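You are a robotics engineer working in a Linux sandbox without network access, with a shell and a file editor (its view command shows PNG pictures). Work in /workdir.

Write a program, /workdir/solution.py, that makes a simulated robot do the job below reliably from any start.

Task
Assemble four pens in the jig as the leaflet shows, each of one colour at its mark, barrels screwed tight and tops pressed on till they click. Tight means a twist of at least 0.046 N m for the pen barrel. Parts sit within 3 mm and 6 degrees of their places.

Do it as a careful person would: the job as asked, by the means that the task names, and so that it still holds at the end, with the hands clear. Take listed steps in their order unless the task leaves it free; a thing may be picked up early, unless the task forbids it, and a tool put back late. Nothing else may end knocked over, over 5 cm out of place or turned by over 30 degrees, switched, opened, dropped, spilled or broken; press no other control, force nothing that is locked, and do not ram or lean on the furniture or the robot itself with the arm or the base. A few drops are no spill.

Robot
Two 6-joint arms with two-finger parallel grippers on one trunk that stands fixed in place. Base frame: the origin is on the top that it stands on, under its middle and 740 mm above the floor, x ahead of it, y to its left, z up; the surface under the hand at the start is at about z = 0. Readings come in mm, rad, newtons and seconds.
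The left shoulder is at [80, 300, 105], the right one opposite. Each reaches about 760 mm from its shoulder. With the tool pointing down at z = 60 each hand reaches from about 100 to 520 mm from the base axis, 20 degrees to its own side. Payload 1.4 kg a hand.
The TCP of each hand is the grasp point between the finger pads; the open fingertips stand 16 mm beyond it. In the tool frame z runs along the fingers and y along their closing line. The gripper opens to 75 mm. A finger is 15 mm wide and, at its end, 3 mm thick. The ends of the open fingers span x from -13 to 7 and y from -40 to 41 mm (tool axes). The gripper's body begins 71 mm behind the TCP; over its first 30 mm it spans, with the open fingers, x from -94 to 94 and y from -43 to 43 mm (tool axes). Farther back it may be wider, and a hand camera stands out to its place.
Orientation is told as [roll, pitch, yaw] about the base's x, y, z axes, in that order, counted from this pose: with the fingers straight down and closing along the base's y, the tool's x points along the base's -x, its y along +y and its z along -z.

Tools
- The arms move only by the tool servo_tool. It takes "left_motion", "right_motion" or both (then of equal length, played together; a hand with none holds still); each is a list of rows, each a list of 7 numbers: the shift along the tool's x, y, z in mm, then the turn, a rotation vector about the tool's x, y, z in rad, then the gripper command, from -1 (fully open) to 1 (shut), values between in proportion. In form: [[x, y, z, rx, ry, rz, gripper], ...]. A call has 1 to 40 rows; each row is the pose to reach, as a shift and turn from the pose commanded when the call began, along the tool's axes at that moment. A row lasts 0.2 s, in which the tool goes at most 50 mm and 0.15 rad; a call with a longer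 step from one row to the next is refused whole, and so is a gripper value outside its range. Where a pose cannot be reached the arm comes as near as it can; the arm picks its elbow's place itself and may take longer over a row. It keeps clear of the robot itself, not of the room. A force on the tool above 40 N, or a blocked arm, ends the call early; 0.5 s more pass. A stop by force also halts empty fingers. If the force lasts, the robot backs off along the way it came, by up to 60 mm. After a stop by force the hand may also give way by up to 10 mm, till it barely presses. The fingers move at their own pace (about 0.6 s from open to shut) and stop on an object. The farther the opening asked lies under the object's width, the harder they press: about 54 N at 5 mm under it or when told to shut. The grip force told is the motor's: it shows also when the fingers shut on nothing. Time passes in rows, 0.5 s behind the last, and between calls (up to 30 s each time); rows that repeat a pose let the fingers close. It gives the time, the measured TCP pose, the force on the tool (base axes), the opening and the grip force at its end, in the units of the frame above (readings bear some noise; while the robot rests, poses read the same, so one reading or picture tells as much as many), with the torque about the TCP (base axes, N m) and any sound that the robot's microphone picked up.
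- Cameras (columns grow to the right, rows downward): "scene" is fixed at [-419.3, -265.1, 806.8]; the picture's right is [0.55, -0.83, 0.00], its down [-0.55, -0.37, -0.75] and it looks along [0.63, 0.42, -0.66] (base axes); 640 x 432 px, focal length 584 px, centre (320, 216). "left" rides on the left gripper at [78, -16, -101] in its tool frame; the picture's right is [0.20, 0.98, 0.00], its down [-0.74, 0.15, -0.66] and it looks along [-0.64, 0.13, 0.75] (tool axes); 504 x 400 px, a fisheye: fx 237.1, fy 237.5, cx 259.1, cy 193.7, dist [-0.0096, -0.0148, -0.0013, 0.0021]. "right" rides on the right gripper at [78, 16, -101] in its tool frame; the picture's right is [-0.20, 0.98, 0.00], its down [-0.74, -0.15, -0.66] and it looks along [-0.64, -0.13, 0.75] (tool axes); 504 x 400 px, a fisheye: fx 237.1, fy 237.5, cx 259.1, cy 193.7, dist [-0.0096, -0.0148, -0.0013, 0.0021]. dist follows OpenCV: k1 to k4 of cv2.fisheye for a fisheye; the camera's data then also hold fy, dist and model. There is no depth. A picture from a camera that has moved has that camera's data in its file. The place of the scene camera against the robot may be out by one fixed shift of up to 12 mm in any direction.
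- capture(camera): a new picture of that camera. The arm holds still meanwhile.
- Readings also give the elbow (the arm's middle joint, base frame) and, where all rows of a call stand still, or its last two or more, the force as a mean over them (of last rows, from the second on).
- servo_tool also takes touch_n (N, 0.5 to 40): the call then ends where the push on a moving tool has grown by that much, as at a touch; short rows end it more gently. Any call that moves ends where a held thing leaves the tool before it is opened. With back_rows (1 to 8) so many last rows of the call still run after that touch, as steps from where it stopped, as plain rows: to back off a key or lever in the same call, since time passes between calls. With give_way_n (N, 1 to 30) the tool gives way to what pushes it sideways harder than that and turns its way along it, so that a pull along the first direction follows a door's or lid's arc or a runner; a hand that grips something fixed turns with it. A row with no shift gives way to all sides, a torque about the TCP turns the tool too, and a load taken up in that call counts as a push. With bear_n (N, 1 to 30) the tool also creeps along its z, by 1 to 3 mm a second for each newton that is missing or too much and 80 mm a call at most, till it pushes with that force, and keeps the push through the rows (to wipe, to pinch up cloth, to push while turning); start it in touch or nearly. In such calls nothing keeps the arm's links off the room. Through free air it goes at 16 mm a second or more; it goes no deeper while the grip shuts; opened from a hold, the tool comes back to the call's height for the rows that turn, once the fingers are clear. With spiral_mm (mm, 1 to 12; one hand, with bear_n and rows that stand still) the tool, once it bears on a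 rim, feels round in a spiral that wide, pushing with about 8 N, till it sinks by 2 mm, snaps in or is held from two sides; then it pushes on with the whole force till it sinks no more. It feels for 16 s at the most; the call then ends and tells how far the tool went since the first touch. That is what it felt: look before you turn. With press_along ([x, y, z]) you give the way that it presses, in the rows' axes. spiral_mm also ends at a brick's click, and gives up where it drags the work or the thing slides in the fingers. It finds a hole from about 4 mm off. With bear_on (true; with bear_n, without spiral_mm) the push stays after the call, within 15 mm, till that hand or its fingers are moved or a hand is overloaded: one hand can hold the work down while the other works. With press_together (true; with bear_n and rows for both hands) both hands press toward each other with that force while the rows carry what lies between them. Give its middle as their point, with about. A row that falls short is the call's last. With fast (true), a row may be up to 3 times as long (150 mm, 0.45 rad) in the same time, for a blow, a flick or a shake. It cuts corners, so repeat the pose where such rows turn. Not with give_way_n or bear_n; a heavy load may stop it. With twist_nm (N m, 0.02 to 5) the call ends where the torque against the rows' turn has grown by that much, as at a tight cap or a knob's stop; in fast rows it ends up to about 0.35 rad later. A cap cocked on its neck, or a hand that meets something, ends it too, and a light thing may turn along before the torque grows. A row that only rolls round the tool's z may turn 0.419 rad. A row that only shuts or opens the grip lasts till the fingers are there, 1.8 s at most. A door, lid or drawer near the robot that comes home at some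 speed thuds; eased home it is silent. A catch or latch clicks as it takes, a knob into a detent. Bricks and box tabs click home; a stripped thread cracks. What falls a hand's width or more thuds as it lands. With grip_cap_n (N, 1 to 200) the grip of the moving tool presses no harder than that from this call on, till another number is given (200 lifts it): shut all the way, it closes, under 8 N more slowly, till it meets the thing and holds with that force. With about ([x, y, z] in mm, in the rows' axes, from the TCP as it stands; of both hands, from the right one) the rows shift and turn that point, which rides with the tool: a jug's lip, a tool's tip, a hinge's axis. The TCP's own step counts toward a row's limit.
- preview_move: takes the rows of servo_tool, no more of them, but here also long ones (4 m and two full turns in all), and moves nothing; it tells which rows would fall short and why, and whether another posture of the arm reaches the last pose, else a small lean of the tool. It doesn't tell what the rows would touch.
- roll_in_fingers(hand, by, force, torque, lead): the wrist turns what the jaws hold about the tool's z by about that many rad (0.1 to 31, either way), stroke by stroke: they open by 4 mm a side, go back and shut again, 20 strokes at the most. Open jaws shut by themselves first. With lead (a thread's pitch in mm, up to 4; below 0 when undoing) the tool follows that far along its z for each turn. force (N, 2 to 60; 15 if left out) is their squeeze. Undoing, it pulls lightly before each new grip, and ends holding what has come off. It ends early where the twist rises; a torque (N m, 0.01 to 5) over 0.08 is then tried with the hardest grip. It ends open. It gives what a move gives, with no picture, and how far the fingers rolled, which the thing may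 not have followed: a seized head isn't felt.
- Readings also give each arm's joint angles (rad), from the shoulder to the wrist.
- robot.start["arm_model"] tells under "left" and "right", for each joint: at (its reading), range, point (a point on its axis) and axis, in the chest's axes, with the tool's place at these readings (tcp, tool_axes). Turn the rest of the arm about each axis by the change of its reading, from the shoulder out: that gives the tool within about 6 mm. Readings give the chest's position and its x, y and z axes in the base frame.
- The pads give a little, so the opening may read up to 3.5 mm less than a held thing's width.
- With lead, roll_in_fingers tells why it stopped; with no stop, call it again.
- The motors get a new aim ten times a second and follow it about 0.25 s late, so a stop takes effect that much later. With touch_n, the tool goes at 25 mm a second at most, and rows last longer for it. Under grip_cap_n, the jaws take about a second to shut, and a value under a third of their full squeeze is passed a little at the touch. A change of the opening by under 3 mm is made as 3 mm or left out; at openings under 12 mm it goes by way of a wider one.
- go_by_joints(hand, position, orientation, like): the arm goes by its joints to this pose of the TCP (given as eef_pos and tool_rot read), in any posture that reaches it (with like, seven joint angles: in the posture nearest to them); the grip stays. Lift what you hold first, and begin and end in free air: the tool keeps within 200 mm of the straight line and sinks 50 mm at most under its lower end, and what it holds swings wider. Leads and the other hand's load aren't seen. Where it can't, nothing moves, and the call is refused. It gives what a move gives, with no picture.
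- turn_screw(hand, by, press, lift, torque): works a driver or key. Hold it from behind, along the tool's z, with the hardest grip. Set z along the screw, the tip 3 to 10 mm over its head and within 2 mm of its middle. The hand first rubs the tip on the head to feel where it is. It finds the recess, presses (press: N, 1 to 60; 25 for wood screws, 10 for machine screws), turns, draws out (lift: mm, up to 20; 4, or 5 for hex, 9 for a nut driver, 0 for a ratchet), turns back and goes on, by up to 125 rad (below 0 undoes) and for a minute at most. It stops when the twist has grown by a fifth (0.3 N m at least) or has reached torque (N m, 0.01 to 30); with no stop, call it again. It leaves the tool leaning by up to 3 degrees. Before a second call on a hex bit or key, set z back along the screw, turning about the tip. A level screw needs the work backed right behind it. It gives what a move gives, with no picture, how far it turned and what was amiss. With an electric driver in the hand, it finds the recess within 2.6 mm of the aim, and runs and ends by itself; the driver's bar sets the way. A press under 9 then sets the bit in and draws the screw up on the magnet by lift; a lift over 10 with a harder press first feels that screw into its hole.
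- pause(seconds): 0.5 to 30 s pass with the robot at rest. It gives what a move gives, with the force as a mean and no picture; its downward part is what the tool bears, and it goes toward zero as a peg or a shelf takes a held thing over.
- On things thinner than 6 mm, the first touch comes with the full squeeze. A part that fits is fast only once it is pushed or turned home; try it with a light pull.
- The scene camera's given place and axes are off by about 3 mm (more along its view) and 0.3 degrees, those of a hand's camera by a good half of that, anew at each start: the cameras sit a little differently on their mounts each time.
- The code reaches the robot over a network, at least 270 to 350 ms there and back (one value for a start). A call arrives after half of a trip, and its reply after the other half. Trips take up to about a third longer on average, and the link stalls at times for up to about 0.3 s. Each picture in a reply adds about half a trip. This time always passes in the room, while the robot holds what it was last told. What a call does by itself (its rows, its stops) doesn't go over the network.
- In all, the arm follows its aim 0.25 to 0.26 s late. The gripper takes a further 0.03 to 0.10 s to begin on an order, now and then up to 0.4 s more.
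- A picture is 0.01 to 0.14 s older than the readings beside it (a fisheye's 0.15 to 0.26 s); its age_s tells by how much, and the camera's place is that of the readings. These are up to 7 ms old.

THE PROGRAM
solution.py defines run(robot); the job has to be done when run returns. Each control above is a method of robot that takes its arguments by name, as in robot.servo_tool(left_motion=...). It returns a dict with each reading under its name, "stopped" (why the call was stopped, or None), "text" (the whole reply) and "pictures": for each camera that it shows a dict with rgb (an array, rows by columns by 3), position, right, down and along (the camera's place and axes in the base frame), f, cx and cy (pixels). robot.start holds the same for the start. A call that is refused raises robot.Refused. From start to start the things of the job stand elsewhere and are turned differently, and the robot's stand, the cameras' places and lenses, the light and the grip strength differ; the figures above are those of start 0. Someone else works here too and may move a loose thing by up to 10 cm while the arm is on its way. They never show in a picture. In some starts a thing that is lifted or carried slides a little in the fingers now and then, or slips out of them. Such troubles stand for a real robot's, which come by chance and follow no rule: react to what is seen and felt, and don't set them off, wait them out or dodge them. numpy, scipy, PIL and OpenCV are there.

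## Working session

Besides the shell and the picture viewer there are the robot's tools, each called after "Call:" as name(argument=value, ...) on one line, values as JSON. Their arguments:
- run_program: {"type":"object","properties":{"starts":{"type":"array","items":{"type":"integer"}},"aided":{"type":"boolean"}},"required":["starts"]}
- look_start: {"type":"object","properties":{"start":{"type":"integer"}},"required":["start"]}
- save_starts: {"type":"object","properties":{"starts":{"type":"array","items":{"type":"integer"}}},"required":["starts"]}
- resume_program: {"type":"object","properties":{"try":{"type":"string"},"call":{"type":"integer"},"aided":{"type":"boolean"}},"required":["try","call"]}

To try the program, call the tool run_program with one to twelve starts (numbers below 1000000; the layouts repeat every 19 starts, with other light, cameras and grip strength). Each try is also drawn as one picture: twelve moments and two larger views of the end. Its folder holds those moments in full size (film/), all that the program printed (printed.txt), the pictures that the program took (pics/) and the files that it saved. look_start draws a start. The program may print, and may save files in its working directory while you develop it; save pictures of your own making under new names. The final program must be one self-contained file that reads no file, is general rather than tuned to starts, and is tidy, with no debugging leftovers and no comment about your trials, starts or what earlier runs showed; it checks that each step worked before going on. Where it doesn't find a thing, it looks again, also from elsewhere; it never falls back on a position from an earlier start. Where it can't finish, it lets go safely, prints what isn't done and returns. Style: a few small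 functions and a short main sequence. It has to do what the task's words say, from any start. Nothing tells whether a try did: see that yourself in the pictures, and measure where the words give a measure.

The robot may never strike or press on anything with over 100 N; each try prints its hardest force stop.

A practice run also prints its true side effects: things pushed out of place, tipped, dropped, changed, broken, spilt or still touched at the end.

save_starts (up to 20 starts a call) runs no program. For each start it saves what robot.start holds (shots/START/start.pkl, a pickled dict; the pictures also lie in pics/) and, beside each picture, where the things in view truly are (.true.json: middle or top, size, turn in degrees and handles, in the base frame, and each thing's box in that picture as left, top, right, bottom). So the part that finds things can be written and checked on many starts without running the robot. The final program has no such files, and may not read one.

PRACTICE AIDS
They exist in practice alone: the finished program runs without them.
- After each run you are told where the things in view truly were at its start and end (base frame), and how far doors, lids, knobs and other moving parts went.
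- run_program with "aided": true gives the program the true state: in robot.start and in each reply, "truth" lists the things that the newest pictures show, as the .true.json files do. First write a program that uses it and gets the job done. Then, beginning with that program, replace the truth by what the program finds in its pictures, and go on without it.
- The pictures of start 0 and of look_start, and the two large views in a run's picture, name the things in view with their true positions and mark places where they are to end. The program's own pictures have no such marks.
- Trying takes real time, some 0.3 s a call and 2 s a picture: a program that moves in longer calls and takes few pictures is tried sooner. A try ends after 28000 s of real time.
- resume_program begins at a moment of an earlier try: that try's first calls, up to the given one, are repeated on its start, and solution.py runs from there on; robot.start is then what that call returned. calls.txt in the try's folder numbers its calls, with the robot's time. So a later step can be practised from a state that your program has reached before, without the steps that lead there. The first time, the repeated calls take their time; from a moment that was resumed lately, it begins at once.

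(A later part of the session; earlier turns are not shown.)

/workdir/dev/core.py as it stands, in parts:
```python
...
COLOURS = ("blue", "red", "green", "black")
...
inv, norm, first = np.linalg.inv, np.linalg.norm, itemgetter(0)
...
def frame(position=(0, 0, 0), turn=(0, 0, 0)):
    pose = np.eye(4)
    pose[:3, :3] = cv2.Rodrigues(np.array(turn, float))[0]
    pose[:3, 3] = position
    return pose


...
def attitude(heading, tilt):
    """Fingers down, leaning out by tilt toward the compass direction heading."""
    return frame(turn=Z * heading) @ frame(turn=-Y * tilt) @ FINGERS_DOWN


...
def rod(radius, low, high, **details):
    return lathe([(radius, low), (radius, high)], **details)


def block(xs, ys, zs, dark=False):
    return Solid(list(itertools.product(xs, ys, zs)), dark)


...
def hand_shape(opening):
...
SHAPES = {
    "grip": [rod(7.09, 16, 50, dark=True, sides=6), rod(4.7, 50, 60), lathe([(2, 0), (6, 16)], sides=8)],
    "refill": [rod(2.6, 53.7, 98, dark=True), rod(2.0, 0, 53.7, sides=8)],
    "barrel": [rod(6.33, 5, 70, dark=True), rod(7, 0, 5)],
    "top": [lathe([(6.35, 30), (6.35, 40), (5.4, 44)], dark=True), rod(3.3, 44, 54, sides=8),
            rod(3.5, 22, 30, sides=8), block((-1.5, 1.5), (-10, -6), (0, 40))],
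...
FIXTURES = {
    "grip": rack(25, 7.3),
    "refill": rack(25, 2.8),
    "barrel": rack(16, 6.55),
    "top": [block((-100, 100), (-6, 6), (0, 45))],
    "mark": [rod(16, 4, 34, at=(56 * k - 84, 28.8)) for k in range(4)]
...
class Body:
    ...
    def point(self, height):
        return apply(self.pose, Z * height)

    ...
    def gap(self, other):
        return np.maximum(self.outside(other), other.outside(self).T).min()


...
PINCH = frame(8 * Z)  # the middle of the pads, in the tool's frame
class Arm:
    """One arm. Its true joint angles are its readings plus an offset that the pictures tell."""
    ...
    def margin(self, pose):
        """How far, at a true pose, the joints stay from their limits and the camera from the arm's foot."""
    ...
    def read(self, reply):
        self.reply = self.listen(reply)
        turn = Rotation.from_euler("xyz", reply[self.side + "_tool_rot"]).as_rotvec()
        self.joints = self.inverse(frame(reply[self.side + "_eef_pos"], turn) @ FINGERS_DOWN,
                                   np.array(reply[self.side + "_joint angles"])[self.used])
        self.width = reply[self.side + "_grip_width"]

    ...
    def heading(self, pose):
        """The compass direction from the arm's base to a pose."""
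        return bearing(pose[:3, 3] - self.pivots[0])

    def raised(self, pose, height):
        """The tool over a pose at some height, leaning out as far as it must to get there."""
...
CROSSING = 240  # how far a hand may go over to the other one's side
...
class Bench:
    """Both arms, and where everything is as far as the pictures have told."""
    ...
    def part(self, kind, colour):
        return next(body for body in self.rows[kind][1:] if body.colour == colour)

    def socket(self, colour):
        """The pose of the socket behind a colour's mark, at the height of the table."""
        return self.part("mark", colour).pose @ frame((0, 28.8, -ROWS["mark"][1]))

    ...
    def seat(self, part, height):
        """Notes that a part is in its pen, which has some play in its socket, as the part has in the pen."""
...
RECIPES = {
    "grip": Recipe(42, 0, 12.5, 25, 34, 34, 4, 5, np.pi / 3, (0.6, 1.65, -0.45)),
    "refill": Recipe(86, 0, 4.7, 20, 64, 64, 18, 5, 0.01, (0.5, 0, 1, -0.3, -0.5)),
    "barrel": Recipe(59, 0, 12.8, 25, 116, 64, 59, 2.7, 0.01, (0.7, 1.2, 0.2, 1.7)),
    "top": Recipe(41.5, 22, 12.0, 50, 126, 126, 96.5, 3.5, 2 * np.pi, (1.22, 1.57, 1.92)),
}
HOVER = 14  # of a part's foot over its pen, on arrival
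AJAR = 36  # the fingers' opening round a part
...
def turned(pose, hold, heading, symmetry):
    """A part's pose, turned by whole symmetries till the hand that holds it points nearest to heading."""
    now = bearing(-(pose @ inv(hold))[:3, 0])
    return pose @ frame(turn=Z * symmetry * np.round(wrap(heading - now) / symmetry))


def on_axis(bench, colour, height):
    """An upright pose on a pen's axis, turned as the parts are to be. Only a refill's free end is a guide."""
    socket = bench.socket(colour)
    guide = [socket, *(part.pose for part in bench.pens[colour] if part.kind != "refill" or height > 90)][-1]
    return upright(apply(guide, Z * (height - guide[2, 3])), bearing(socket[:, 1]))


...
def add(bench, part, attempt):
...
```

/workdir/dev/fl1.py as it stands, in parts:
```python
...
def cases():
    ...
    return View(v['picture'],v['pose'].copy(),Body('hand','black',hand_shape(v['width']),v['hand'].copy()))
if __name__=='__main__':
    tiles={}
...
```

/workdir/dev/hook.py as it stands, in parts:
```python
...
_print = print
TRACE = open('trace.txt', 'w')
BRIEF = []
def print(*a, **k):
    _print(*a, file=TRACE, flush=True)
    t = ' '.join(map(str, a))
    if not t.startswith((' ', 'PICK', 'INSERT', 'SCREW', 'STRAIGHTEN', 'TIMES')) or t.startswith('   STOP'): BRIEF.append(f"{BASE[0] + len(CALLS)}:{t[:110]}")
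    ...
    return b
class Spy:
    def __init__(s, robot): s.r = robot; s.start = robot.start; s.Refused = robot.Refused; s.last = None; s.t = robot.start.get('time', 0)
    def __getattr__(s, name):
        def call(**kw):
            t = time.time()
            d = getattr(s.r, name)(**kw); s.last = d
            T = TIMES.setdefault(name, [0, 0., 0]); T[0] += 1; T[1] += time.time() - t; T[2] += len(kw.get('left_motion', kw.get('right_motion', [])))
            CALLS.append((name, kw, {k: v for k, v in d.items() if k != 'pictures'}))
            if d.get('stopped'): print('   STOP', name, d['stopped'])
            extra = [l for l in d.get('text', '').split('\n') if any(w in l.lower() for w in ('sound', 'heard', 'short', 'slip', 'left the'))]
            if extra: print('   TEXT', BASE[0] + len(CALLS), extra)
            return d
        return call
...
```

View /tmp/a.png

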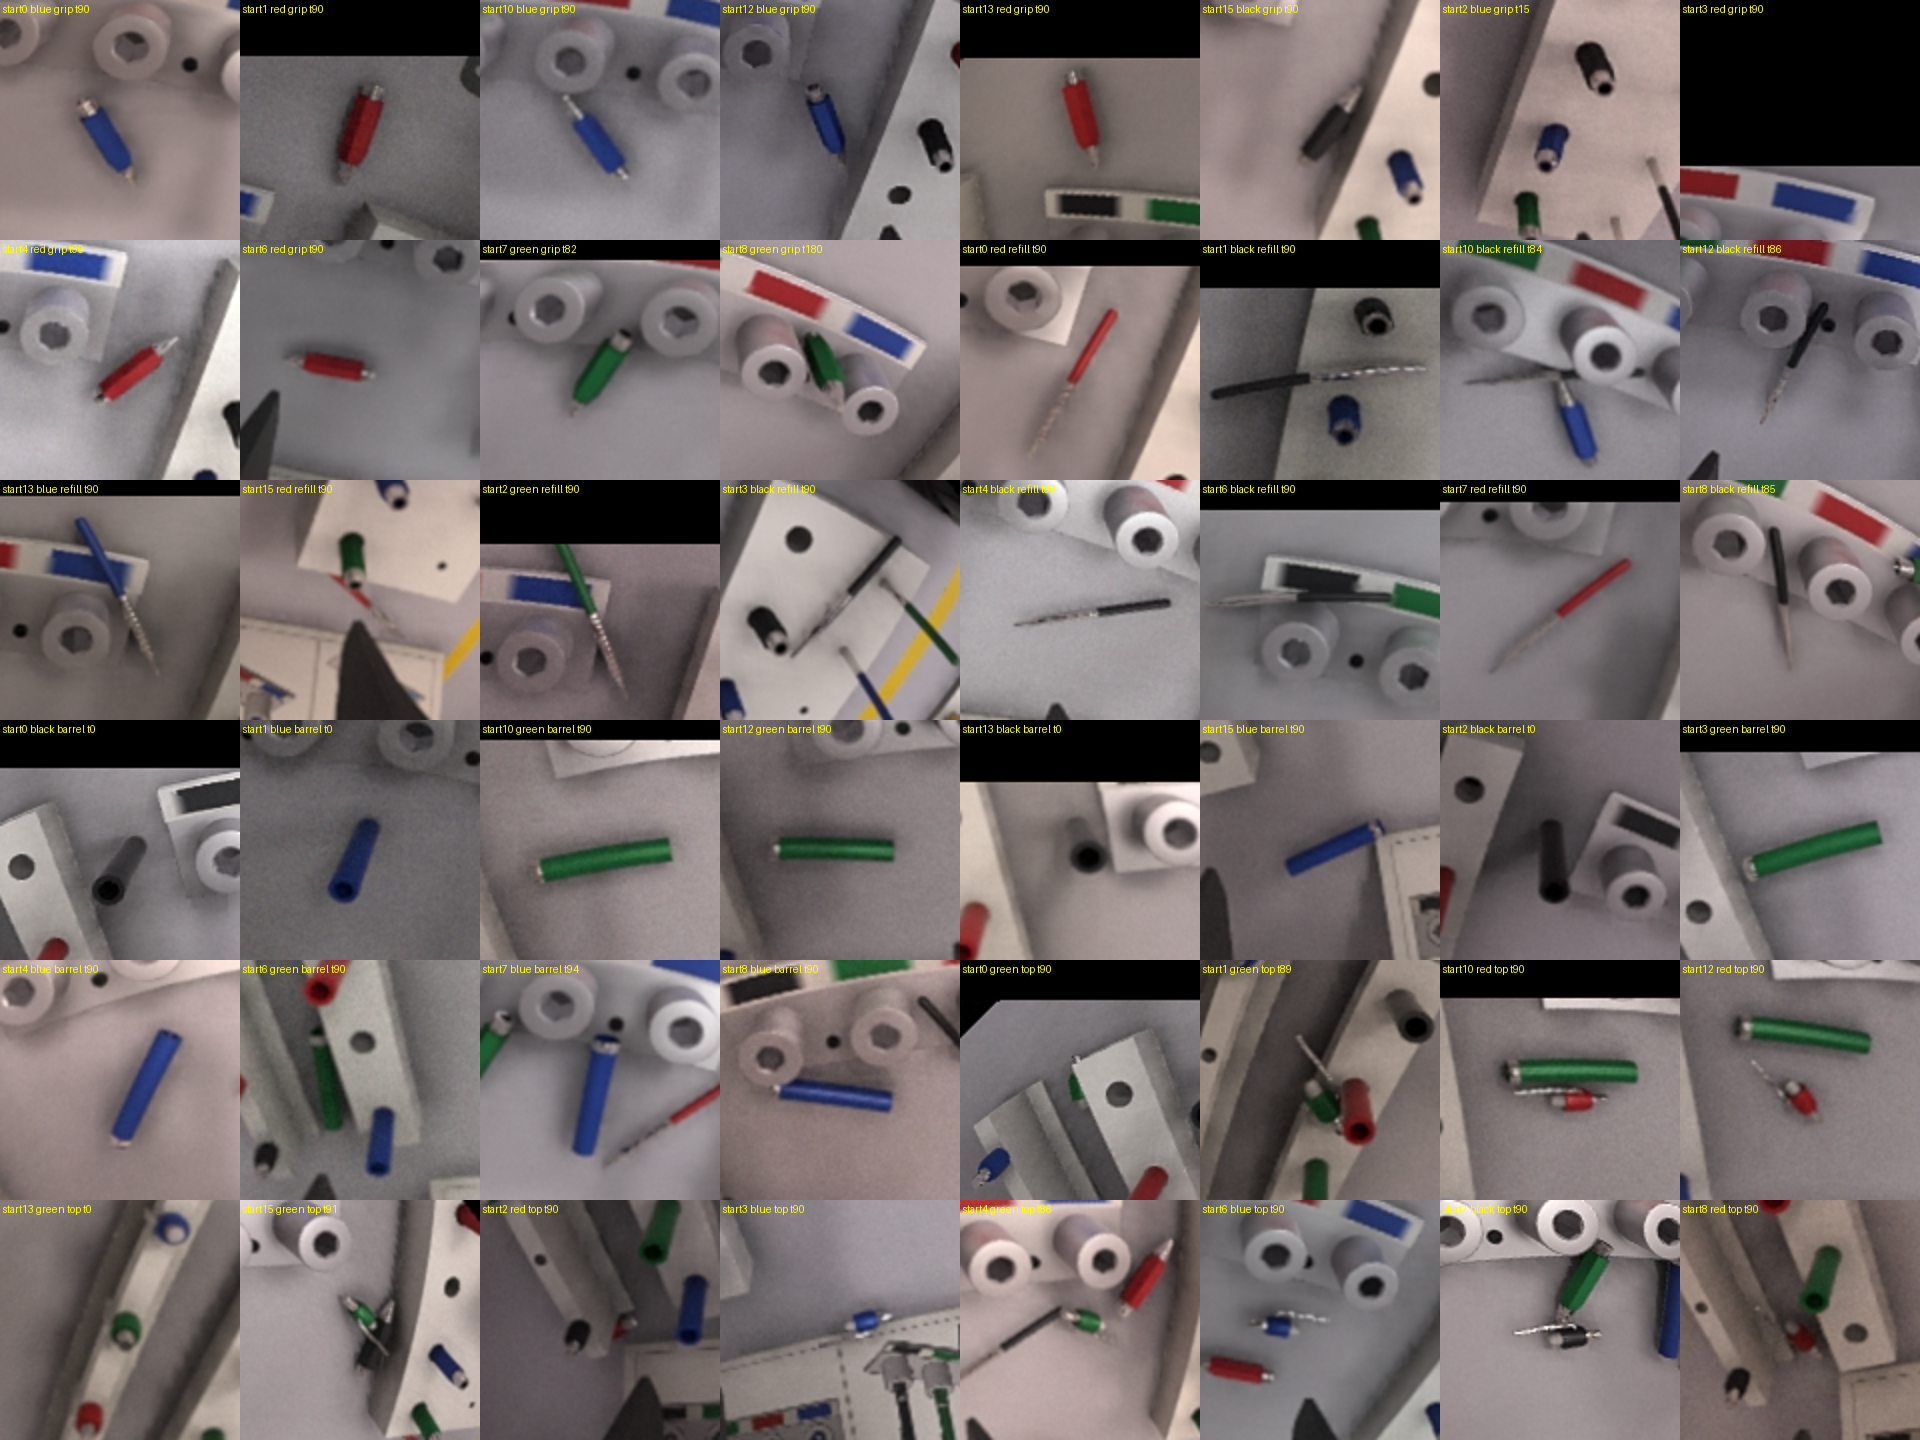

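```bash
cd /workdir/dev; cat > fl2.py <<'E'
from fl1 import *
exec(open('hook.py').read().split('class Spy')[0].replace("open('trace.txt', 'w')","sys.stdout"))
import builtins; print=builtins.print
def bench_of(e):
    b = Bench.__new__(Bench); b.rows = {}
    for row, kind, c, p in e['bodies']:
        b.rows.setdefault(row, []).append(Body(kind, c, FIXTURES[row] if kind == 'fixture' else SHAPES[kind], p.copy()))
    b.pens = {c: [] for c in COLOURS}; b.wobbles={c: [] for c in COLOURS}
    b.arms = []
    for d in e['arms']:
        a = Arm.__new__(Arm); vars(a).update(d); a.reply = {}; a.held=None; b.arms.append(a)
    return b
def full_hand(pose,opening):
    return Body('hand','black',hand_shape(opening)+[block((5,96),(-36,36),(-125,-80))],pose)
if __name__=='__main__':
  seen=set()
  for s,colour,kind,E,T in cases():
    b=bench_of(E[0]); key=tuple((b.socket('blue')[:2,3]/25).round())
    if key in seen: continue
    seen.add(key); print(s,b.socket('blue')[:2,3])
    for arm in b.arms:
      for colour in ('blue','black'):
        for tilt in (55,65,80,-55):
            line=''
            for h in range(-180,180,10):
                pose=frame(b.socket(colour)[:3,3]+Z*125)@attitude(np.radians(h),np.radians(tilt))@inv(PINCH)
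                m=min(arm.margin(pose),arm.margin(frame(-50*Z)@pose))
                line+='#' if m>0.15 else '+' if m>0.05 else '|' if h%90==0 else '.'
            print(arm.side.ljust(5),colour.ljust(5),f'{tilt:4d}',line)
E
python3 fl2.py | head -70
```

```text
start0 [244.62 100.98]
left  blue    55 |.....+##############......|........
left  blue    65 |......######++#####+......|........
left  blue    80 |.......+#+......+#+.......|........
left  blue   -55 ###+.....|........|.....####........
left  black   55 |...+###############.......|........
left  black   65 |....##############+.......|........
left  black   80 |....+#############........|........
left  black  -55 ##.......|........|...+##..|.......+
right blue    55 |........|.......+##############+...
right blue    65 |........|........##############+...
right blue    80 |........|........#############+....
right blue   -55 #+.......|..+##...|........|.......#
right black   55 |........|......###############+....
right black   65 |........|......+##############.....
right black   80 |........|........##+.....+##+......
right black  -55 #........|###+....|........|.....+##
start1 [236.42 103.71]
left  blue    55 |.....+##############......|........
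left  blue    65 |......######++#####+......|........
left  blue    80 |.......+#.......+#........|........
left  blue   -55 ###+.....|........|.....####.......+
left  black   55 |...+###############.......|........
left  black   65 |...+##############+.......|........
left  black   80 |....+############+........|........
left  black  -55 ##.......|........|...###..|.......#
right blue    55 |........|.......+###############...
right blue    65 |........|........###############...
right blue    80 |........|........+#############....
right blue   -55 #+.......|..+##...|........|.......+
right black   55 |........|......###############+....
right black   65 |........|.......##############.....
right black   80 |........|........+#+......###......
right black  -55 #........|####....|........|.....+##
start10 [188.54 101.93]
left  blue    55 |.....####++++#####+.......|........
left  blue    65 |.....+####+++#####........|........
left  blue    80 |.......#+......++|........|........
left  blue   -55 ##+......|........|....+####......##
left  black   55 |...###############........|........
left  black   65 |...###############........|........
left  black   80 |....############+|........|........
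left  black  -55 #........|........|..+##+..|.......#
right blue    55 |........|........###############...
right blue    65 |........|........###############...
right blue    80 |........|........|.....########+...
right blue   -55 ##.......|...##+..|........|........
right black   55 |........|.......+##############....
right black   65 |........|........######+######+....
right black   80 |........|........|##......|#+......
right black  -55 ###......|+###+...|........|.......#
start12 [285.77  98.22]
left  blue    55 |......###############.....|........
left  blue    65 |......##############+.....|........
left  blue    80 |.......+##+.....+###......|........
left  blue   -55 |###+....|........|.....+###........
left  black   55 |....###############.......|........
left  black   65 |....###############.......|........
left  black   80 |.....##############.......|........
left  black  -55 +#.......|........|....##+.|........
right blue    55 |........|.......###############....
right blue    65 |........|.......###############....
right blue    80 |........|.......+#############+....
right blue   -55 #........|..##....|........|.......#
right black   55 |........|.....################.....
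right black   65 |........|......##############+.....
right black   80 |........|.......+##+....+###.......
right black  -55 +........|###+....|........|.....###
start13 [228.53 154.16]
left  blue    55 |......+####+..+#####+.....|........
```

View /workdir/runs/028_start4/film.png

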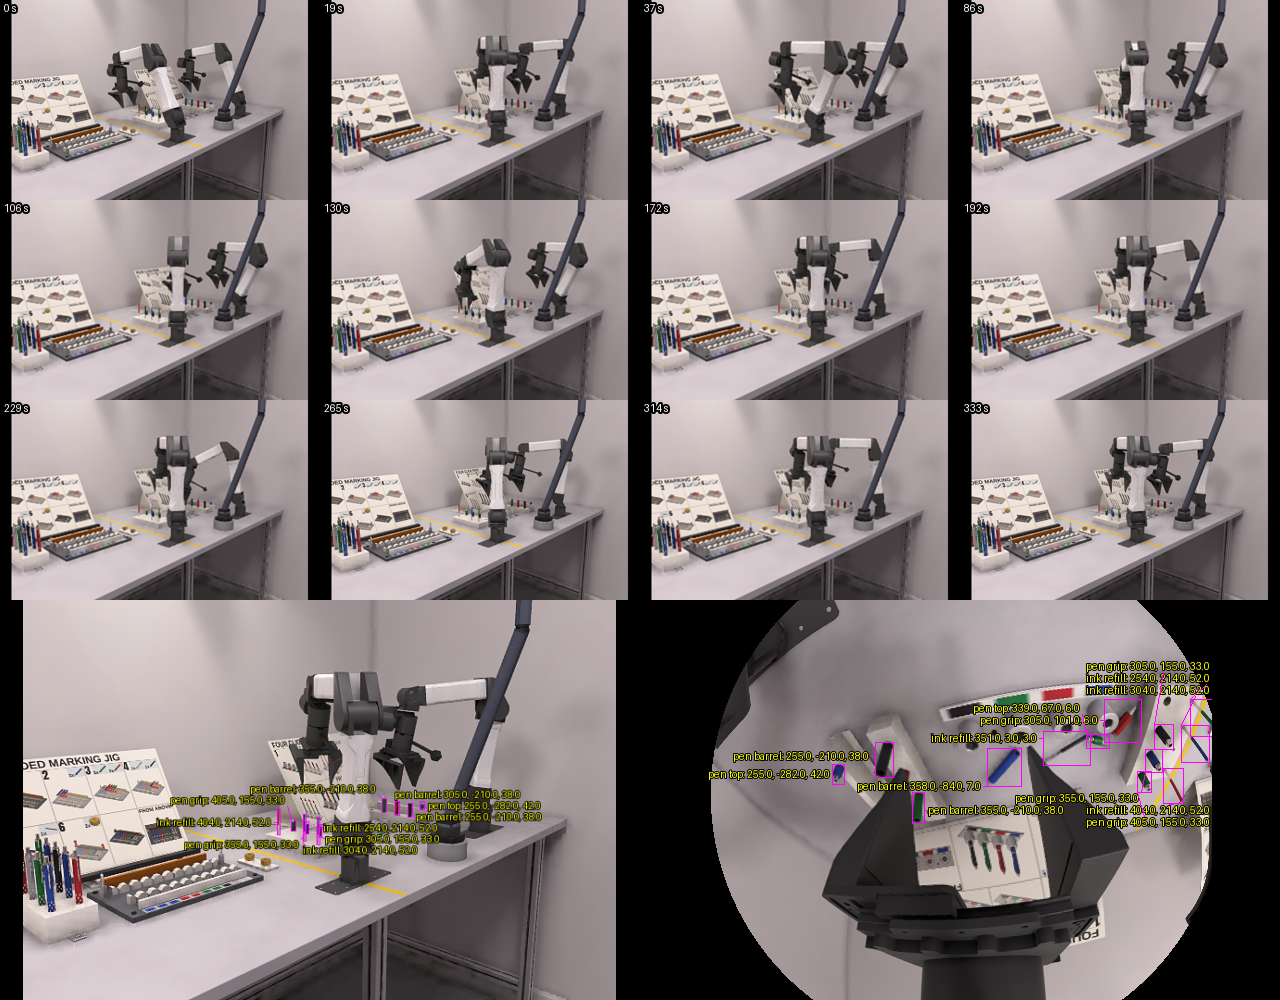

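```bash
cd /workdir/dev; cat > fl3.py <<'E'
from fl2 import *
TIP=frame(15.5*Z)
def free(b,arm,pose,opening,part):
    x=b.socket('red')[0,3]
    around=Body('fixture','black',[block((-500,900),(-900,900),(-99,-3)),rod(45,0,300),block((x+200,900),(-900,900),(0,60)),block((x+225,900),(-900,900),(0,400))],np.eye(4))
    hand=full_hand(pose,opening)
    return arm.margin(pose)>0.06 and all(hand.gap(o)>3*(o.kind!='fixture') for o in [around,*b.landmarks] if o is not part)
def plans(b,part,tilts):
    r=RECIPES[part.kind]; out=[]
    for tilt in tilts:
      for arm in b.arms:
        if part.point(r.pinch)[1]*arm.outward<-CROSSING: continue
        for pinch in (r.pinch,r.pinch-15):
          R=part.pose@attitude(np.pi*(tilt<0),tilt); R[:3,3]=part.point(pinch)-Z*(r.width/2-6*np.cos(tilt))
          g=R@inv(TIP); hold=inv(g)@part.pose
          if not(free(b,arm,g,r.width+14,part) and arm.margin(frame(35*Z)@g)>0.05 and arm.margin(arm.raised(g,200))>0.03): continue
          ok=[]
          for h in np.radians(np.arange(-180,180,15)):
            ends=[turned(on_axis(b,part.colour,z),hold,h,0.01)@inv(hold) for z in (r.seat-4,r.summit+HOVER)]
            if min(map(arm.margin,ends))>0.06 and free(b,arm,ends[0],AJAR,part): ok.append(int(round(np.degrees(h))))
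          if ok: out.append((arm.side[0],tilt,pinch)); break
    return out
if __name__=='__main__':
  n=0;good={}
  for s,colour,kind,E,T in cases():
    if kind=='top' or not 60<T['tilt']<120: continue
    b=bench_of(E[0]); part=b.part(kind,colour)
    for k in list(RECIPES)[:list(RECIPES).index(kind)+1]:
        for c in COLOURS:
            p=b.part(k,c)
            if p is not part: b.seat(p,RECIPES[k].seat)
    shift=b.socket('blue')[:3,3]-np.round((b.socket('blue')[:3,3]-(230,104,0))/50)*50-(230,104,0)
    res=[]
    for flip in (0,180):
        L={'grip':60,'refill':98,'barrel':70}[kind]
        part.pose=frame(T['centre']+shift*(1,1,0),Z*np.radians(T['yaw']+flip))@frame(turn=Y*np.pi/2)@frame(-Z*L/2)
        P=plans(b,part,(1.0,1.2,1.4,-1.0,-1.2,-1.4)); res.append(P)
        good.setdefault(kind,[]).append((bool(P),any(p[1]>0 for p in P),any(0<p[1]<1.3 for p in P)))
    print(s,colour,kind,T['centre'],T['yaw'],res[0],'||',res[1],flush=True)
  print({k:np.mean(v,0) for k,v in good.items()})
E
time python3 fl3.py
```

```text
start0 blue grip [296.0, 45.0, 6.0] -137.0 [] || []
start0 red refill [277.0, 139.0, 3.0] -101.0 [] || []
start1 red grip [144.0, 161.0, 6.0] -87.0 [('l', 1.0, 42), ('r', -1.0, 42)] || []
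start1 black refill [290.0, 190.0, 33.0] -159.0 [('l', 1.0, 86), ('l', 1.2, 86), ('l', 1.4, 86), ('l', -1.0, 86), ('r', -1.0, 86), ('l', -1.2, 86)] || [('l', 1.2, 71), ('l', 1.4, 86)]
start10 blue grip [233.0, 62.0, 6.0] -149.0 [] || [('l', 1.0, 27)]
start10 black refill [209.0, 38.0, 6.0] 30.0 [('l', 1.2, 86)] || []
start10 green barrel [252.0, -80.0, 7.0] -2.0 [('r', 1.4, 59)] || []
start12 blue grip [333.0, 155.0, 6.0] -58.0 [('r', 1.0, 42)] || []
start12 black refill [325.0, 60.0, 5.0] -99.0 [] || [('l', 1.2, 86), ('l', 1.4, 86)]
start12 green barrel [357.0, -84.0, 7.0] -13.0 [('r', 1.4, 59)] || []
start13 red grip [148.0, -16.0, 6.0] -73.0 [] || [('l', -1.0, 42)]
start13 blue refill [214.0, 174.0, 7.0] 128.0 [] || []
start15 black grip [358.0, 118.0, 6.0] 74.0 [] || []
start15 red refill [473.0, 200.0, 3.0] 148.0 [] || []
start15 blue barrel [507.0, -167.0, 7.0] -163.0 [] || []
start2 green refill [261.0, 78.0, 7.0] 121.0 [] || []
start3 red grip [109.0, 89.0, 6.0] 33.0 [('l', -1.0, 42)] || []
start3 black refill [173.0, 245.0, 33.0] 75.0 [('l', -1.2, 86), ('l', -1.4, 86)] || [('l', -1.4, 86)]
start3 green barrel [248.0, -100.0, 7.0] -179.0 [] || []
start4 red grip [305.0, 101.0, 6.0] -125.0 [] || []
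start4 black refill [351.0, 3.0, 3.0] 30.0 [('l', 1.4, 86)] || []
start4 blue barrel [358.0, -84.0, 7.0] -130.0 [] || [('l', 1.4, 59), ('l', -1.2, 44), ('l', -1.4, 59)]
start6 red grip [384.0, 159.0, 6.0] 1.0 [] || [('l', -1.0, 42)]
start6 black refill [262.0, 25.0, 7.0] 11.0 [('l', 1.4, 86), ('r', 1.4, 86)] || [('l', 1.0, 86), ('r', 1.0, 86), ('l', 1.2, 86), ('r', 1.2, 86), ('l', 1.4, 86), ('l', -1.0, 86), ('r', -1.0, 86), ('l', -1.2, 86), ('r', -1.2, 86)]
start6 green barrel [389.0, -94.0, 7.0] 80.0 [] || []
start7 green grip [272.0, 10.0, 8.0] 60.0 [('l', 1.0, 42), ('l', -1.0, 42)] || []
start7 red refill [294.0, 116.0, 3.0] -127.0 [] || []
start7 blue barrel [284.0, 73.0, 9.0] -91.0 [] || [('l', 1.2, 59)]
start8 black refill [314.0, -12.0, 6.0] -61.0 [('r', 1.0, 86), ('r', 1.2, 86)] || []
start8 blue barrel [324.0, -94.0, 7.0] -21.0 [] || []
{'grip': array([0.35, 0.2 , 0.2 ]), 'refill': array([0.42, 0.33, 0.25]), 'barrel': array([0.25, 0.25, 0.06])}
real	1m2.495s
user	1m1.389s
sys	0m0.306s
```

```bash
cd /workdir/dev; cat > fl4.py <<'E'
from fl3 import *
def stage1(b,part):
    r=RECIPES[part.kind]; out=[]
    for arm in b.arms:
      for roll in (0,np.pi):
        for pinch in (r.pinch-10,r.pinch-25,r.pinch,r.pinch-40):
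          if pinch<15 or part.point(pinch)[1]*arm.outward<-CROSSING: continue
          R=part.pose@attitude(roll,np.pi/2*(1 if roll==0 else -1)); R[:3,3]=part.point(pinch)-Z*(r.width/2)
          g=R@inv(TIP)
          if free(b,arm,g,r.width+12,part) and arm.margin(frame(35*Z)@g)>0.05 and arm.margin(arm.raised(g,190))>0.03: out.append((arm.side[0],round(roll),pinch)); break
    return out
good={};seen=set()
for s,colour,kind,E,T in cases():
    if kind=='top' or not 60<T['tilt']<120: continue
    b=bench_of(E[0]); part=b.part(kind,colour)
    for k in list(RECIPES)[:list(RECIPES).index(kind)+1]:
        for c in COLOURS:
            p=b.part(k,c)
            if p is not part: b.seat(p,RECIPES[k].seat)
    shift=b.socket('blue')[:3,3]-np.round((b.socket('blue')[:3,3]-(230,104,0))/50)*50-(230,104,0)
    res=[]
    for flip in (0,180):
        L={'grip':60,'refill':98,'barrel':70}[kind]
        part.pose=frame(T['centre']+shift*(1,1,0),Z*np.radians(T['yaw']+flip))@frame(turn=Y*np.pi/2)@frame(-Z*L/2)
        P=stage1(b,part); res.append(P); good.setdefault(kind,[]).append(bool(P))
    print(s,colour,kind,T['centre'],T['yaw'],res[0],'||',res[1],flush=True)
print({k:np.mean(v,0) for k,v in good.items()})
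# stage 2
for s,colour,kind,E,T in cases():
    if kind=='top': continue
    b=bench_of(E[0]); key=(kind,)+tuple(((b.socket('blue')[:2,3]-(230,104))/50).round())
    if key in seen: continue
    seen.add(key); r=RECIPES[kind]
    for k in list(RECIPES)[:list(RECIPES).index(kind)+1]:
        for c in COLOURS: b.seat(b.part(k,c),RECIPES[k].seat)
    mid=(b.socket('red')+b.socket('green'))[:3,3]/2+(100,0,0)
    msg=f'{key}'
    for arm in b.arms:
        h=arm.heading(frame(mid))+arm.outward*np.pi/2
        part=Body(kind,'red',SHAPES[kind],frame(mid+Z*r.width/2,Z*h)@frame(turn=Y*np.pi/2)@frame(-Z*r.pinch))
        R=part.pose@attitude(0,1.0); R[:3,3]=part.point(r.pinch)-Z*(r.width/2-3); g=R@inv(TIP); hold=inv(g)@part.pose
        hand=full_hand(g,r.width+12)
        msg+=f' | {arm.side[0]} m {arm.margin(g):.2f} {arm.margin(frame(40*Z)@g):.2f} {arm.margin(arm.raised(g,220)):.2f} gap {min(hand.gap(o) for o in b.bodies):.0f} down {[round(arm.margin(frame(mid)@attitude(h-k*np.pi*arm.outward,0)@inv(TIP)),2) for k in (0,1)]}'
        for f in (0.6,):
            ms=[];gs=[]
            for c in COLOURS:
                ends=[turned(on_axis(b,c,z),hold,f*arm.heading(b.socket(c)),0.01)@inv(hold) for z in (r.seat-4,r.summit+HOVER)]
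                ms.append(min(map(arm.margin,ends))); hand=full_hand(ends[0],AJAR)
                gs.append(min(hand.gap(o) for o in b.bodies+[Body('f','black',[rod(45,0,300),block((-500,900),(-900,900),(-99,0))],np.eye(4))] if o not in b.pens[c]))
            msg+=f' end m {min(ms):.2f} gap {min(gs):.0f}'
    print(msg)
E
time python3 fl4.py
```

```text
start0 blue grip [296.0, 45.0, 6.0] -137.0 [('l', 0, 32), ('l', 3, 32), ('r', 3, 32)] || [('l', 0, 32), ('l', 3, 32), ('r', 0, 32)]
start0 red refill [277.0, 139.0, 3.0] -101.0 [] || []
start1 red grip [144.0, 161.0, 6.0] -87.0 [] || [('l', 3, 17)]
start1 black refill [290.0, 190.0, 33.0] -159.0 [('l', 3, 76)] || [('l', 0, 76)]
start10 blue grip [233.0, 62.0, 6.0] -149.0 [('l', 3, 32), ('r', 3, 32)] || [('l', 0, 32), ('r', 0, 32)]
start10 black refill [209.0, 38.0, 6.0] 30.0 [] || []
start10 green barrel [252.0, -80.0, 7.0] -2.0 [] || []
start12 blue grip [333.0, 155.0, 6.0] -58.0 [('l', 0, 32)] || [('l', 3, 17)]
start12 black refill [325.0, 60.0, 5.0] -99.0 [] || []
start12 green barrel [357.0, -84.0, 7.0] -13.0 [('r', 0, 59)] || []
start13 red grip [148.0, -16.0, 6.0] -73.0 [('l', 0, 32), ('r', 3, 32)] || [('l', 3, 32), ('r', 0, 32)]
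start13 blue refill [214.0, 174.0, 7.0] 128.0 [] || []
start15 black grip [358.0, 118.0, 6.0] 74.0 [('l', 3, 17)] || [('l', 0, 42)]
start15 red refill [473.0, 200.0, 3.0] 148.0 [] || []
start15 blue barrel [507.0, -167.0, 7.0] -163.0 [] || []
start2 green refill [261.0, 78.0, 7.0] 121.0 [] || []
start3 red grip [109.0, 89.0, 6.0] 33.0 [('l', 3, 32)] || [('l', 0, 17)]
start3 black refill [173.0, 245.0, 33.0] 75.0 [('l', 0, 76), ('l', 3, 76)] || [('l', 0, 76), ('l', 3, 76)]
start3 green barrel [248.0, -100.0, 7.0] -179.0 [] || []
start4 red grip [305.0, 101.0, 6.0] -125.0 [] || []
start4 black refill [351.0, 3.0, 3.0] 30.0 [] || []
start4 blue barrel [358.0, -84.0, 7.0] -130.0 [] || []
start6 red grip [384.0, 159.0, 6.0] 1.0 [('l', 0, 32)] || [('l', 3, 32)]
start6 black refill [262.0, 25.0, 7.0] 11.0 [('l', 0, 86), ('r', 0, 86)] || [('l', 0, 86)]
start6 green barrel [389.0, -94.0, 7.0] 80.0 [] || []
start7 green grip [272.0, 10.0, 8.0] 60.0 [('l', 0, 32), ('r', 0, 32)] || [('l', 3, 32), ('r', 3, 32)]
start7 red refill [294.0, 116.0, 3.0] -127.0 [('l', 3, 76)] || []
start7 blue barrel [284.0, 73.0, 9.0] -91.0 [] || []
start8 black refill [314.0, -12.0, 6.0] -61.0 [] || []
start8 blue barrel [324.0, -94.0, 7.0] -21.0 [] || []
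{'grip': np.float64(0.85), 'refill': np.float64(0.2916666666666667), 'barrel': np.float64(0.0625)}
('grip', np.float64(0.0), np.float64(-0.0)) | l m 0.33 0.20 0.11 gap 25 down [np.float64(0.46), np.float64(0.46)] end m 0.20 gap 3 | r m 0.29 0.16 0.10 gap 42 down [np.float64(0.42), np.float64(0.42)] end m 0.28 gap 3
('refill', np.float64(0.0), np.float64(-0.0)) | l m 0.34 0.21 0.11 gap 25 down [np.float64(0.46), np.float64(0.46)] end m 0.37 gap 11 | r m 0.29 0.16 0.10 gap 42 down [np.float64(0.42), np.float64(0.42)] end m 0.47 gap 9
('barrel', np.float64(0.0), np.float64(-0.0)) | l m 0.33 0.20 0.11 gap 25 down [np.float64(0.46), np.float64(0.46)] end m 0.39 gap 6 | r m 0.30 0.17 0.10 gap 42 down [np.float64(0.42), np.float64(0.42)] end m 0.53 gap 4
('grip', np.float64(-1.0), np.float64(-0.0)) | l m 0.41 0.27 0.07 gap 43 down [np.float64(0.53), np.float64(0.53)] end m 0.20 gap 0 | r m 0.37 0.24 0.07 gap 54 down [np.float64(0.49), np.float64(0.49)] end m 0.25 gap -6
('refill', np.float64(-1.0), np.float64(-0.0)) | l m 0.40 0.26 0.06 gap 43 down [np.float64(0.52), np.float64(0.52)] end m 0.22 gap -1 | r m 0.37 0.24 0.07 gap 54 down [np.float64(0.49), np.float64(0.49)] end m 0.45 gap -8
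('barrel', np.float64(-1.0), np.float64(-0.0)) | l m 0.40 0.27 0.07 gap 43 down [np.float64(0.52), np.float64(0.52)] end m 0.23 gap 0 | r m 0.38 0.25 0.08 gap 51 down [np.float64(0.5), np.float64(0.5)] end m 0.47 gap -6
('grip', np.float64(1.0), np.float64(-0.0)) | l m 0.26 0.13 0.07 gap 18 down [np.float64(0.39), np.float64(0.39)] end m 0.29 gap 3 | r m 0.24 0.10 0.07 gap 31 down [np.float64(0.37), np.float64(0.37)] end m 0.34 gap 3
('refill', np.float64(1.0), np.float64(-0.0)) | l m 0.26 0.13 0.07 gap 18 down [np.float64(0.39), np.float64(0.39)] end m 0.48 gap 14 | r m 0.24 0.10 0.07 gap 31 down [np.float64(0.37), np.float64(0.37)] end m 0.51 gap 11
('barrel', np.float64(1.0), np.float64(-0.0)) | l m 0.26 0.13 0.07 gap 18 down [np.float64(0.39), np.float64(0.39)] end m 0.54 gap 9 | r m 0.25 0.12 0.08 gap 31 down [np.float64(0.39), np.float64(0.39)] end m 0.57 gap 6
('grip', np.float64(-0.0), np.float64(1.0)) | l m 0.48 0.35 0.08 gap 20 down [np.float64(0.6), np.float64(0.58)] end m 0.15 gap 3 | r m 0.21 0.07 0.13 gap 53 down [np.float64(0.35), np.float64(0.35)] end m 0.40 gap 3
('refill', np.float64(-0.0), np.float64(1.0)) | l m 0.48 0.34 0.08 gap 20 down [np.float64(0.6), np.float64(0.58)] end m 0.15 gap 11 | r m 0.21 0.07 0.13 gap 53 down [np.float64(0.35), np.float64(0.35)] end m 0.57 gap 8
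('barrel', np.float64(-0.0), np.float64(1.0)) | l m 0.48 0.34 0.08 gap 20 down [np.float64(0.6), np.float64(0.58)] end m 0.18 gap 6 | r m 0.20 0.06 0.12 gap 51 down [np.float64(0.34), np.float64(0.34)] end m 0.64 gap 3
('grip', np.float64(1.0), np.float64(-1.0)) | l m 0.21 0.07 0.13 gap 32 down [np.float64(0.35), np.float64(0.35)] end m 0.36 gap 3 | r m 0.28 0.16 0.09 gap 21 down [np.float64(0.41), np.float64(0.41)] end m 0.27 gap 3
('refill', np.float64(1.0), np.float64(-1.0)) | l m 0.22 0.08 0.13 gap 32 down [np.float64(0.36), np.float64(0.36)] end m 0.53 gap 11 | r m 0.28 0.16 0.09 gap 21 down [np.float64(0.41), np.float64(0.41)] end m 0.46 gap 14
('barrel', np.float64(1.0), np.float64(-1.0)) | l m 0.21 0.07 0.13 gap 32 down [np.float64(0.35), np.float64(0.35)] end m 0.60 gap 6 | r m 0.29 0.16 0.09 gap 21 down [np.float64(0.41), np.float64(0.41)] end m 0.51 gap 9
('grip', np.float64(1.0), np.float64(2.0)) | l m 0.37 0.24 0.06 gap 7 down [np.float64(0.5), np.float64(0.5)] end m 0.15 gap 3 | r m -1.00 -1.00 0.15 gap 58 down [-1, -1] end m 0.61 gap 3
('refill', np.float64(1.0), np.float64(2.0)) | l m 0.38 0.24 0.06 gap 7 down [np.float64(0.5), np.float64(0.5)] end m 0.18 gap 18 | r m -1.00 -1.00 0.15 gap 56 down [-1, -1] end m 0.75 gap 8
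('barrel', np.float64(1.0), np.float64(2.0)) | l m 0.38 0.25 0.06 gap 7 down [np.float64(0.5), np.float64(0.5)] end m 0.21 gap 14 | r m -1.00 -1.00 0.15 gap 52 down [-1, -1] end m 0.63 gap 3
real	0m19.229s
user	0m18.754s
sys	0m0.259s
```

```bash
cd /workdir/dev; cat > fl5.py <<'E'
from fl3 import *
def stage1(b,part):
    r=RECIPES[part.kind]; out=[]
    for arm in b.arms:
      for roll in (1,-1):
       for tilt in (1.0,1.3,1.57,1.85,2.15):
        for pinch in (r.pinch,r.pinch-20,r.pinch-45):
          if pinch<10 or part.point(pinch)[1]*arm.outward<-CROSSING: continue
          R=part.pose@attitude(np.pi*(roll<0),tilt*roll); R[:3,3]=part.point(pinch)-Z*(r.width/2-6*abs(np.cos(tilt)))
          g=R@inv(TIP)
          if free(b,arm,g,r.width+12,part) and arm.margin(frame(35*Z)@g)>0.05 and arm.margin(arm.raised(g,190))>0.03: out.append(f'{arm.side[0]}{tilt*roll}/{pinch}'); break
    return out
good={};seen=set(); rng=np.random.default_rng(0)
for s,colour,kind,E,T in cases():
    if kind=='top' or not 60<T['tilt']<120: continue
    b=bench_of(E[0]); part=b.part(kind,colour)
    rack=b.rows[kind][0].pose
    order=sorted(COLOURS, key=lambda colour: -norm((b.socket(colour) - rack)[:2, 3]))
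    for k in list(RECIPES)[:list(RECIPES).index(kind)+1]:
        for c in COLOURS:
            p=b.part(k,c)
            if k!=kind or order.index(c)<order.index(colour): b.seat(p,RECIPES[k].seat)
    shift=b.socket('blue')[:3,3]-np.round((b.socket('blue')[:3,3]-(230,104,0))/50)*50-(230,104,0)
    res=[]
    for flip in (0,180):
        L={'grip':60,'refill':98,'barrel':70}[kind]
        part.pose=frame(T['centre']+shift*(1,1,0),Z*np.radians(T['yaw']+flip))@frame(turn=Y*np.pi/2)@frame(-Z*L/2)
        P=stage1(b,part); res.append(' '.join(P)); good.setdefault(kind,[]).append(bool(P))
    print(s,colour,kind,T['centre'],T['yaw'],res[0][:60],'||',res[1][:60],flush=True)
print({k:np.mean(v,0) for k,v in good.items()})
E
time python3 fl5.py
```

```text
start0 blue grip [296.0, 45.0, 6.0] -137.0 l1.57/42 l1.85/42 l2.15/42 l-1.3/42 l-1.57/42 l-1.85/42 l-2. || l1.0/22 l1.3/42 l1.57/42 l1.85/42 l-1.3/42 l-1.57/42 r1.57/4
start0 red refill [277.0, 139.0, 3.0] -101.0 l1.57/66 l1.85/86 l2.15/86 l-1.57/86 l-1.85/86 r-1.3/41 || l1.57/41 l1.85/66 l-1.0/41 l-1.3/41 l-1.57/66 r1.85/41
start1 red grip [144.0, 161.0, 6.0] -87.0 l1.0/42 l1.3/42 r-1.0/42 r-1.3/42 || l-1.85/42 l-2.15/42 r1.85/42 r2.15/42
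start1 black refill [290.0, 190.0, 33.0] -159.0 l1.0/86 l1.3/86 l-1.0/86 l-1.3/86 l-1.57/86 l-1.85/86 r-1.0/ || l1.57/86 l1.85/86 l2.15/86 l-1.85/41 l-2.15/41 r2.15/41
start10 blue grip [233.0, 62.0, 6.0] -149.0 l1.85/22 l2.15/42 l-1.3/42 l-1.57/42 l-1.85/42 l-2.15/42 r-1 || l1.0/22 l1.3/42 l1.57/42 l1.85/42 l-1.0/22 l-1.3/42 r1.57/42
start10 black refill [209.0, 38.0, 6.0] 30.0 l1.0/66 l1.3/86 l1.57/86 l1.85/86 l-1.0/66 l-1.3/86 r1.57/86 || l2.15/41 l-1.57/41 l-1.85/41 l-2.15/41 r-1.57/41
start10 green barrel [252.0, -80.0, 7.0] -2.0 r1.3/39 || r-1.85/39
start12 blue grip [333.0, 155.0, 6.0] -58.0 l1.3/42 l1.57/42 r1.0/42 r1.3/42 || l-1.57/22 l-1.85/42 r-1.85/22 r-2.15/42
start12 black refill [325.0, 60.0, 5.0] -99.0 l1.57/86 l1.85/86 l2.15/86 l-1.57/66 l-1.85/66 r-1.3/86 r-1. || l1.3/86 l1.57/86 l-1.0/86 l-1.3/86 l-1.57/86 r1.57/41 r1.85/
start12 green barrel [357.0, -84.0, 7.0] -13.0 r1.57/59 || r-1.57/14
start13 red grip [148.0, -16.0, 6.0] -73.0 l1.57/42 l1.85/42 l2.15/42 r-1.57/42 r-1.85/42 || l-1.0/42 l-1.3/42 l-1.57/42 r1.3/42 r1.57/42
start13 blue refill [214.0, 174.0, 7.0] 128.0  || 
start15 black grip [358.0, 118.0, 6.0] 74.0 l-1.85/22 || l1.3/42 l1.57/42
start15 red refill [473.0, 200.0, 3.0] 148.0  || 
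start15 blue barrel [507.0, -167.0, 7.0] -163.0  || 
start2 green refill [261.0, 78.0, 7.0] 121.0 l-1.3/86 l-1.57/86 r1.57/66 r1.85/66 || 
start3 red grip [109.0, 89.0, 6.0] 33.0 l1.3/22 l1.57/42 l-1.0/42 l-1.3/42 l-1.57/42 r1.57/42 || l1.57/22 l1.85/42 l2.15/42 l-1.57/22 l-1.85/42 r-1.57/22
start3 black refill [173.0, 245.0, 33.0] 75.0 l-1.57/41 || l1.3/86 l1.57/86 l1.85/86 r-1.0/86
start3 green barrel [248.0, -100.0, 7.0] -179.0  || r1.3/39
start4 red grip [305.0, 101.0, 6.0] -125.0  || l2.15/22 r2.15/22
start4 black refill [351.0, 3.0, 3.0] 30.0 l1.3/41 l1.57/86 l1.85/86 l-1.3/66 l-1.57/86 r1.57/41 r1.85/ || l1.57/41 l1.85/86 l2.15/86 l-1.3/66 l-1.57/86 l-1.85/86 l-2.
start4 blue barrel [358.0, -84.0, 7.0] -130.0 l1.85/14 l2.15/59 l-1.85/39 l-2.15/59 || l1.0/14 l1.3/39 l-1.0/14 l-1.3/59
start6 red grip [384.0, 159.0, 6.0] 1.0 l1.57/42 l1.85/42 l2.15/22 || l-1.0/42 l-1.3/42 l-1.57/42
start6 black refill [262.0, 25.0, 7.0] 11.0 l1.3/86 l1.57/86 r1.57/86 || l1.0/86 l1.3/86 l1.57/86 l1.85/86 l-1.0/86 l-1.3/86 r1.0/86 
start6 green barrel [389.0, -94.0, 7.0] 80.0  || 
start7 green grip [272.0, 10.0, 8.0] 60.0 l1.0/42 l1.3/42 l1.57/42 l1.85/42 l-1.0/42 l-1.3/42 r1.57/42 || l1.85/22 l2.15/42 l-1.3/22 l-1.57/42 l-1.85/42 l-2.15/42 r-1
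start7 red refill [294.0, 116.0, 3.0] -127.0 l1.57/66 l1.85/86 l2.15/86 l-1.3/41 l-1.57/66 l-1.85/86 r-1. || l1.57/41 l1.85/66 l-1.0/41 l-1.3/66 l-1.57/86 r1.85/66
start7 blue barrel [284.0, 73.0, 9.0] -91.0  || 
start8 black refill [314.0, -12.0, 6.0] -61.0 l1.57/66 l1.85/86 r1.0/86 r1.3/86 r1.57/86 r1.85/86 r-1.0/86 || l-1.3/41 l-1.57/41 r2.15/41 r-1.3/41 r-1.57/41 r-1.85/41 r-2
start8 blue barrel [324.0, -94.0, 7.0] -21.0  || 
{'grip': np.float64(0.95), 'refill': np.float64(0.7916666666666666), 'barrel': np.float64(0.4375)}
real	0m44.408s
user	0m43.952s
sys	0m0.210s
```

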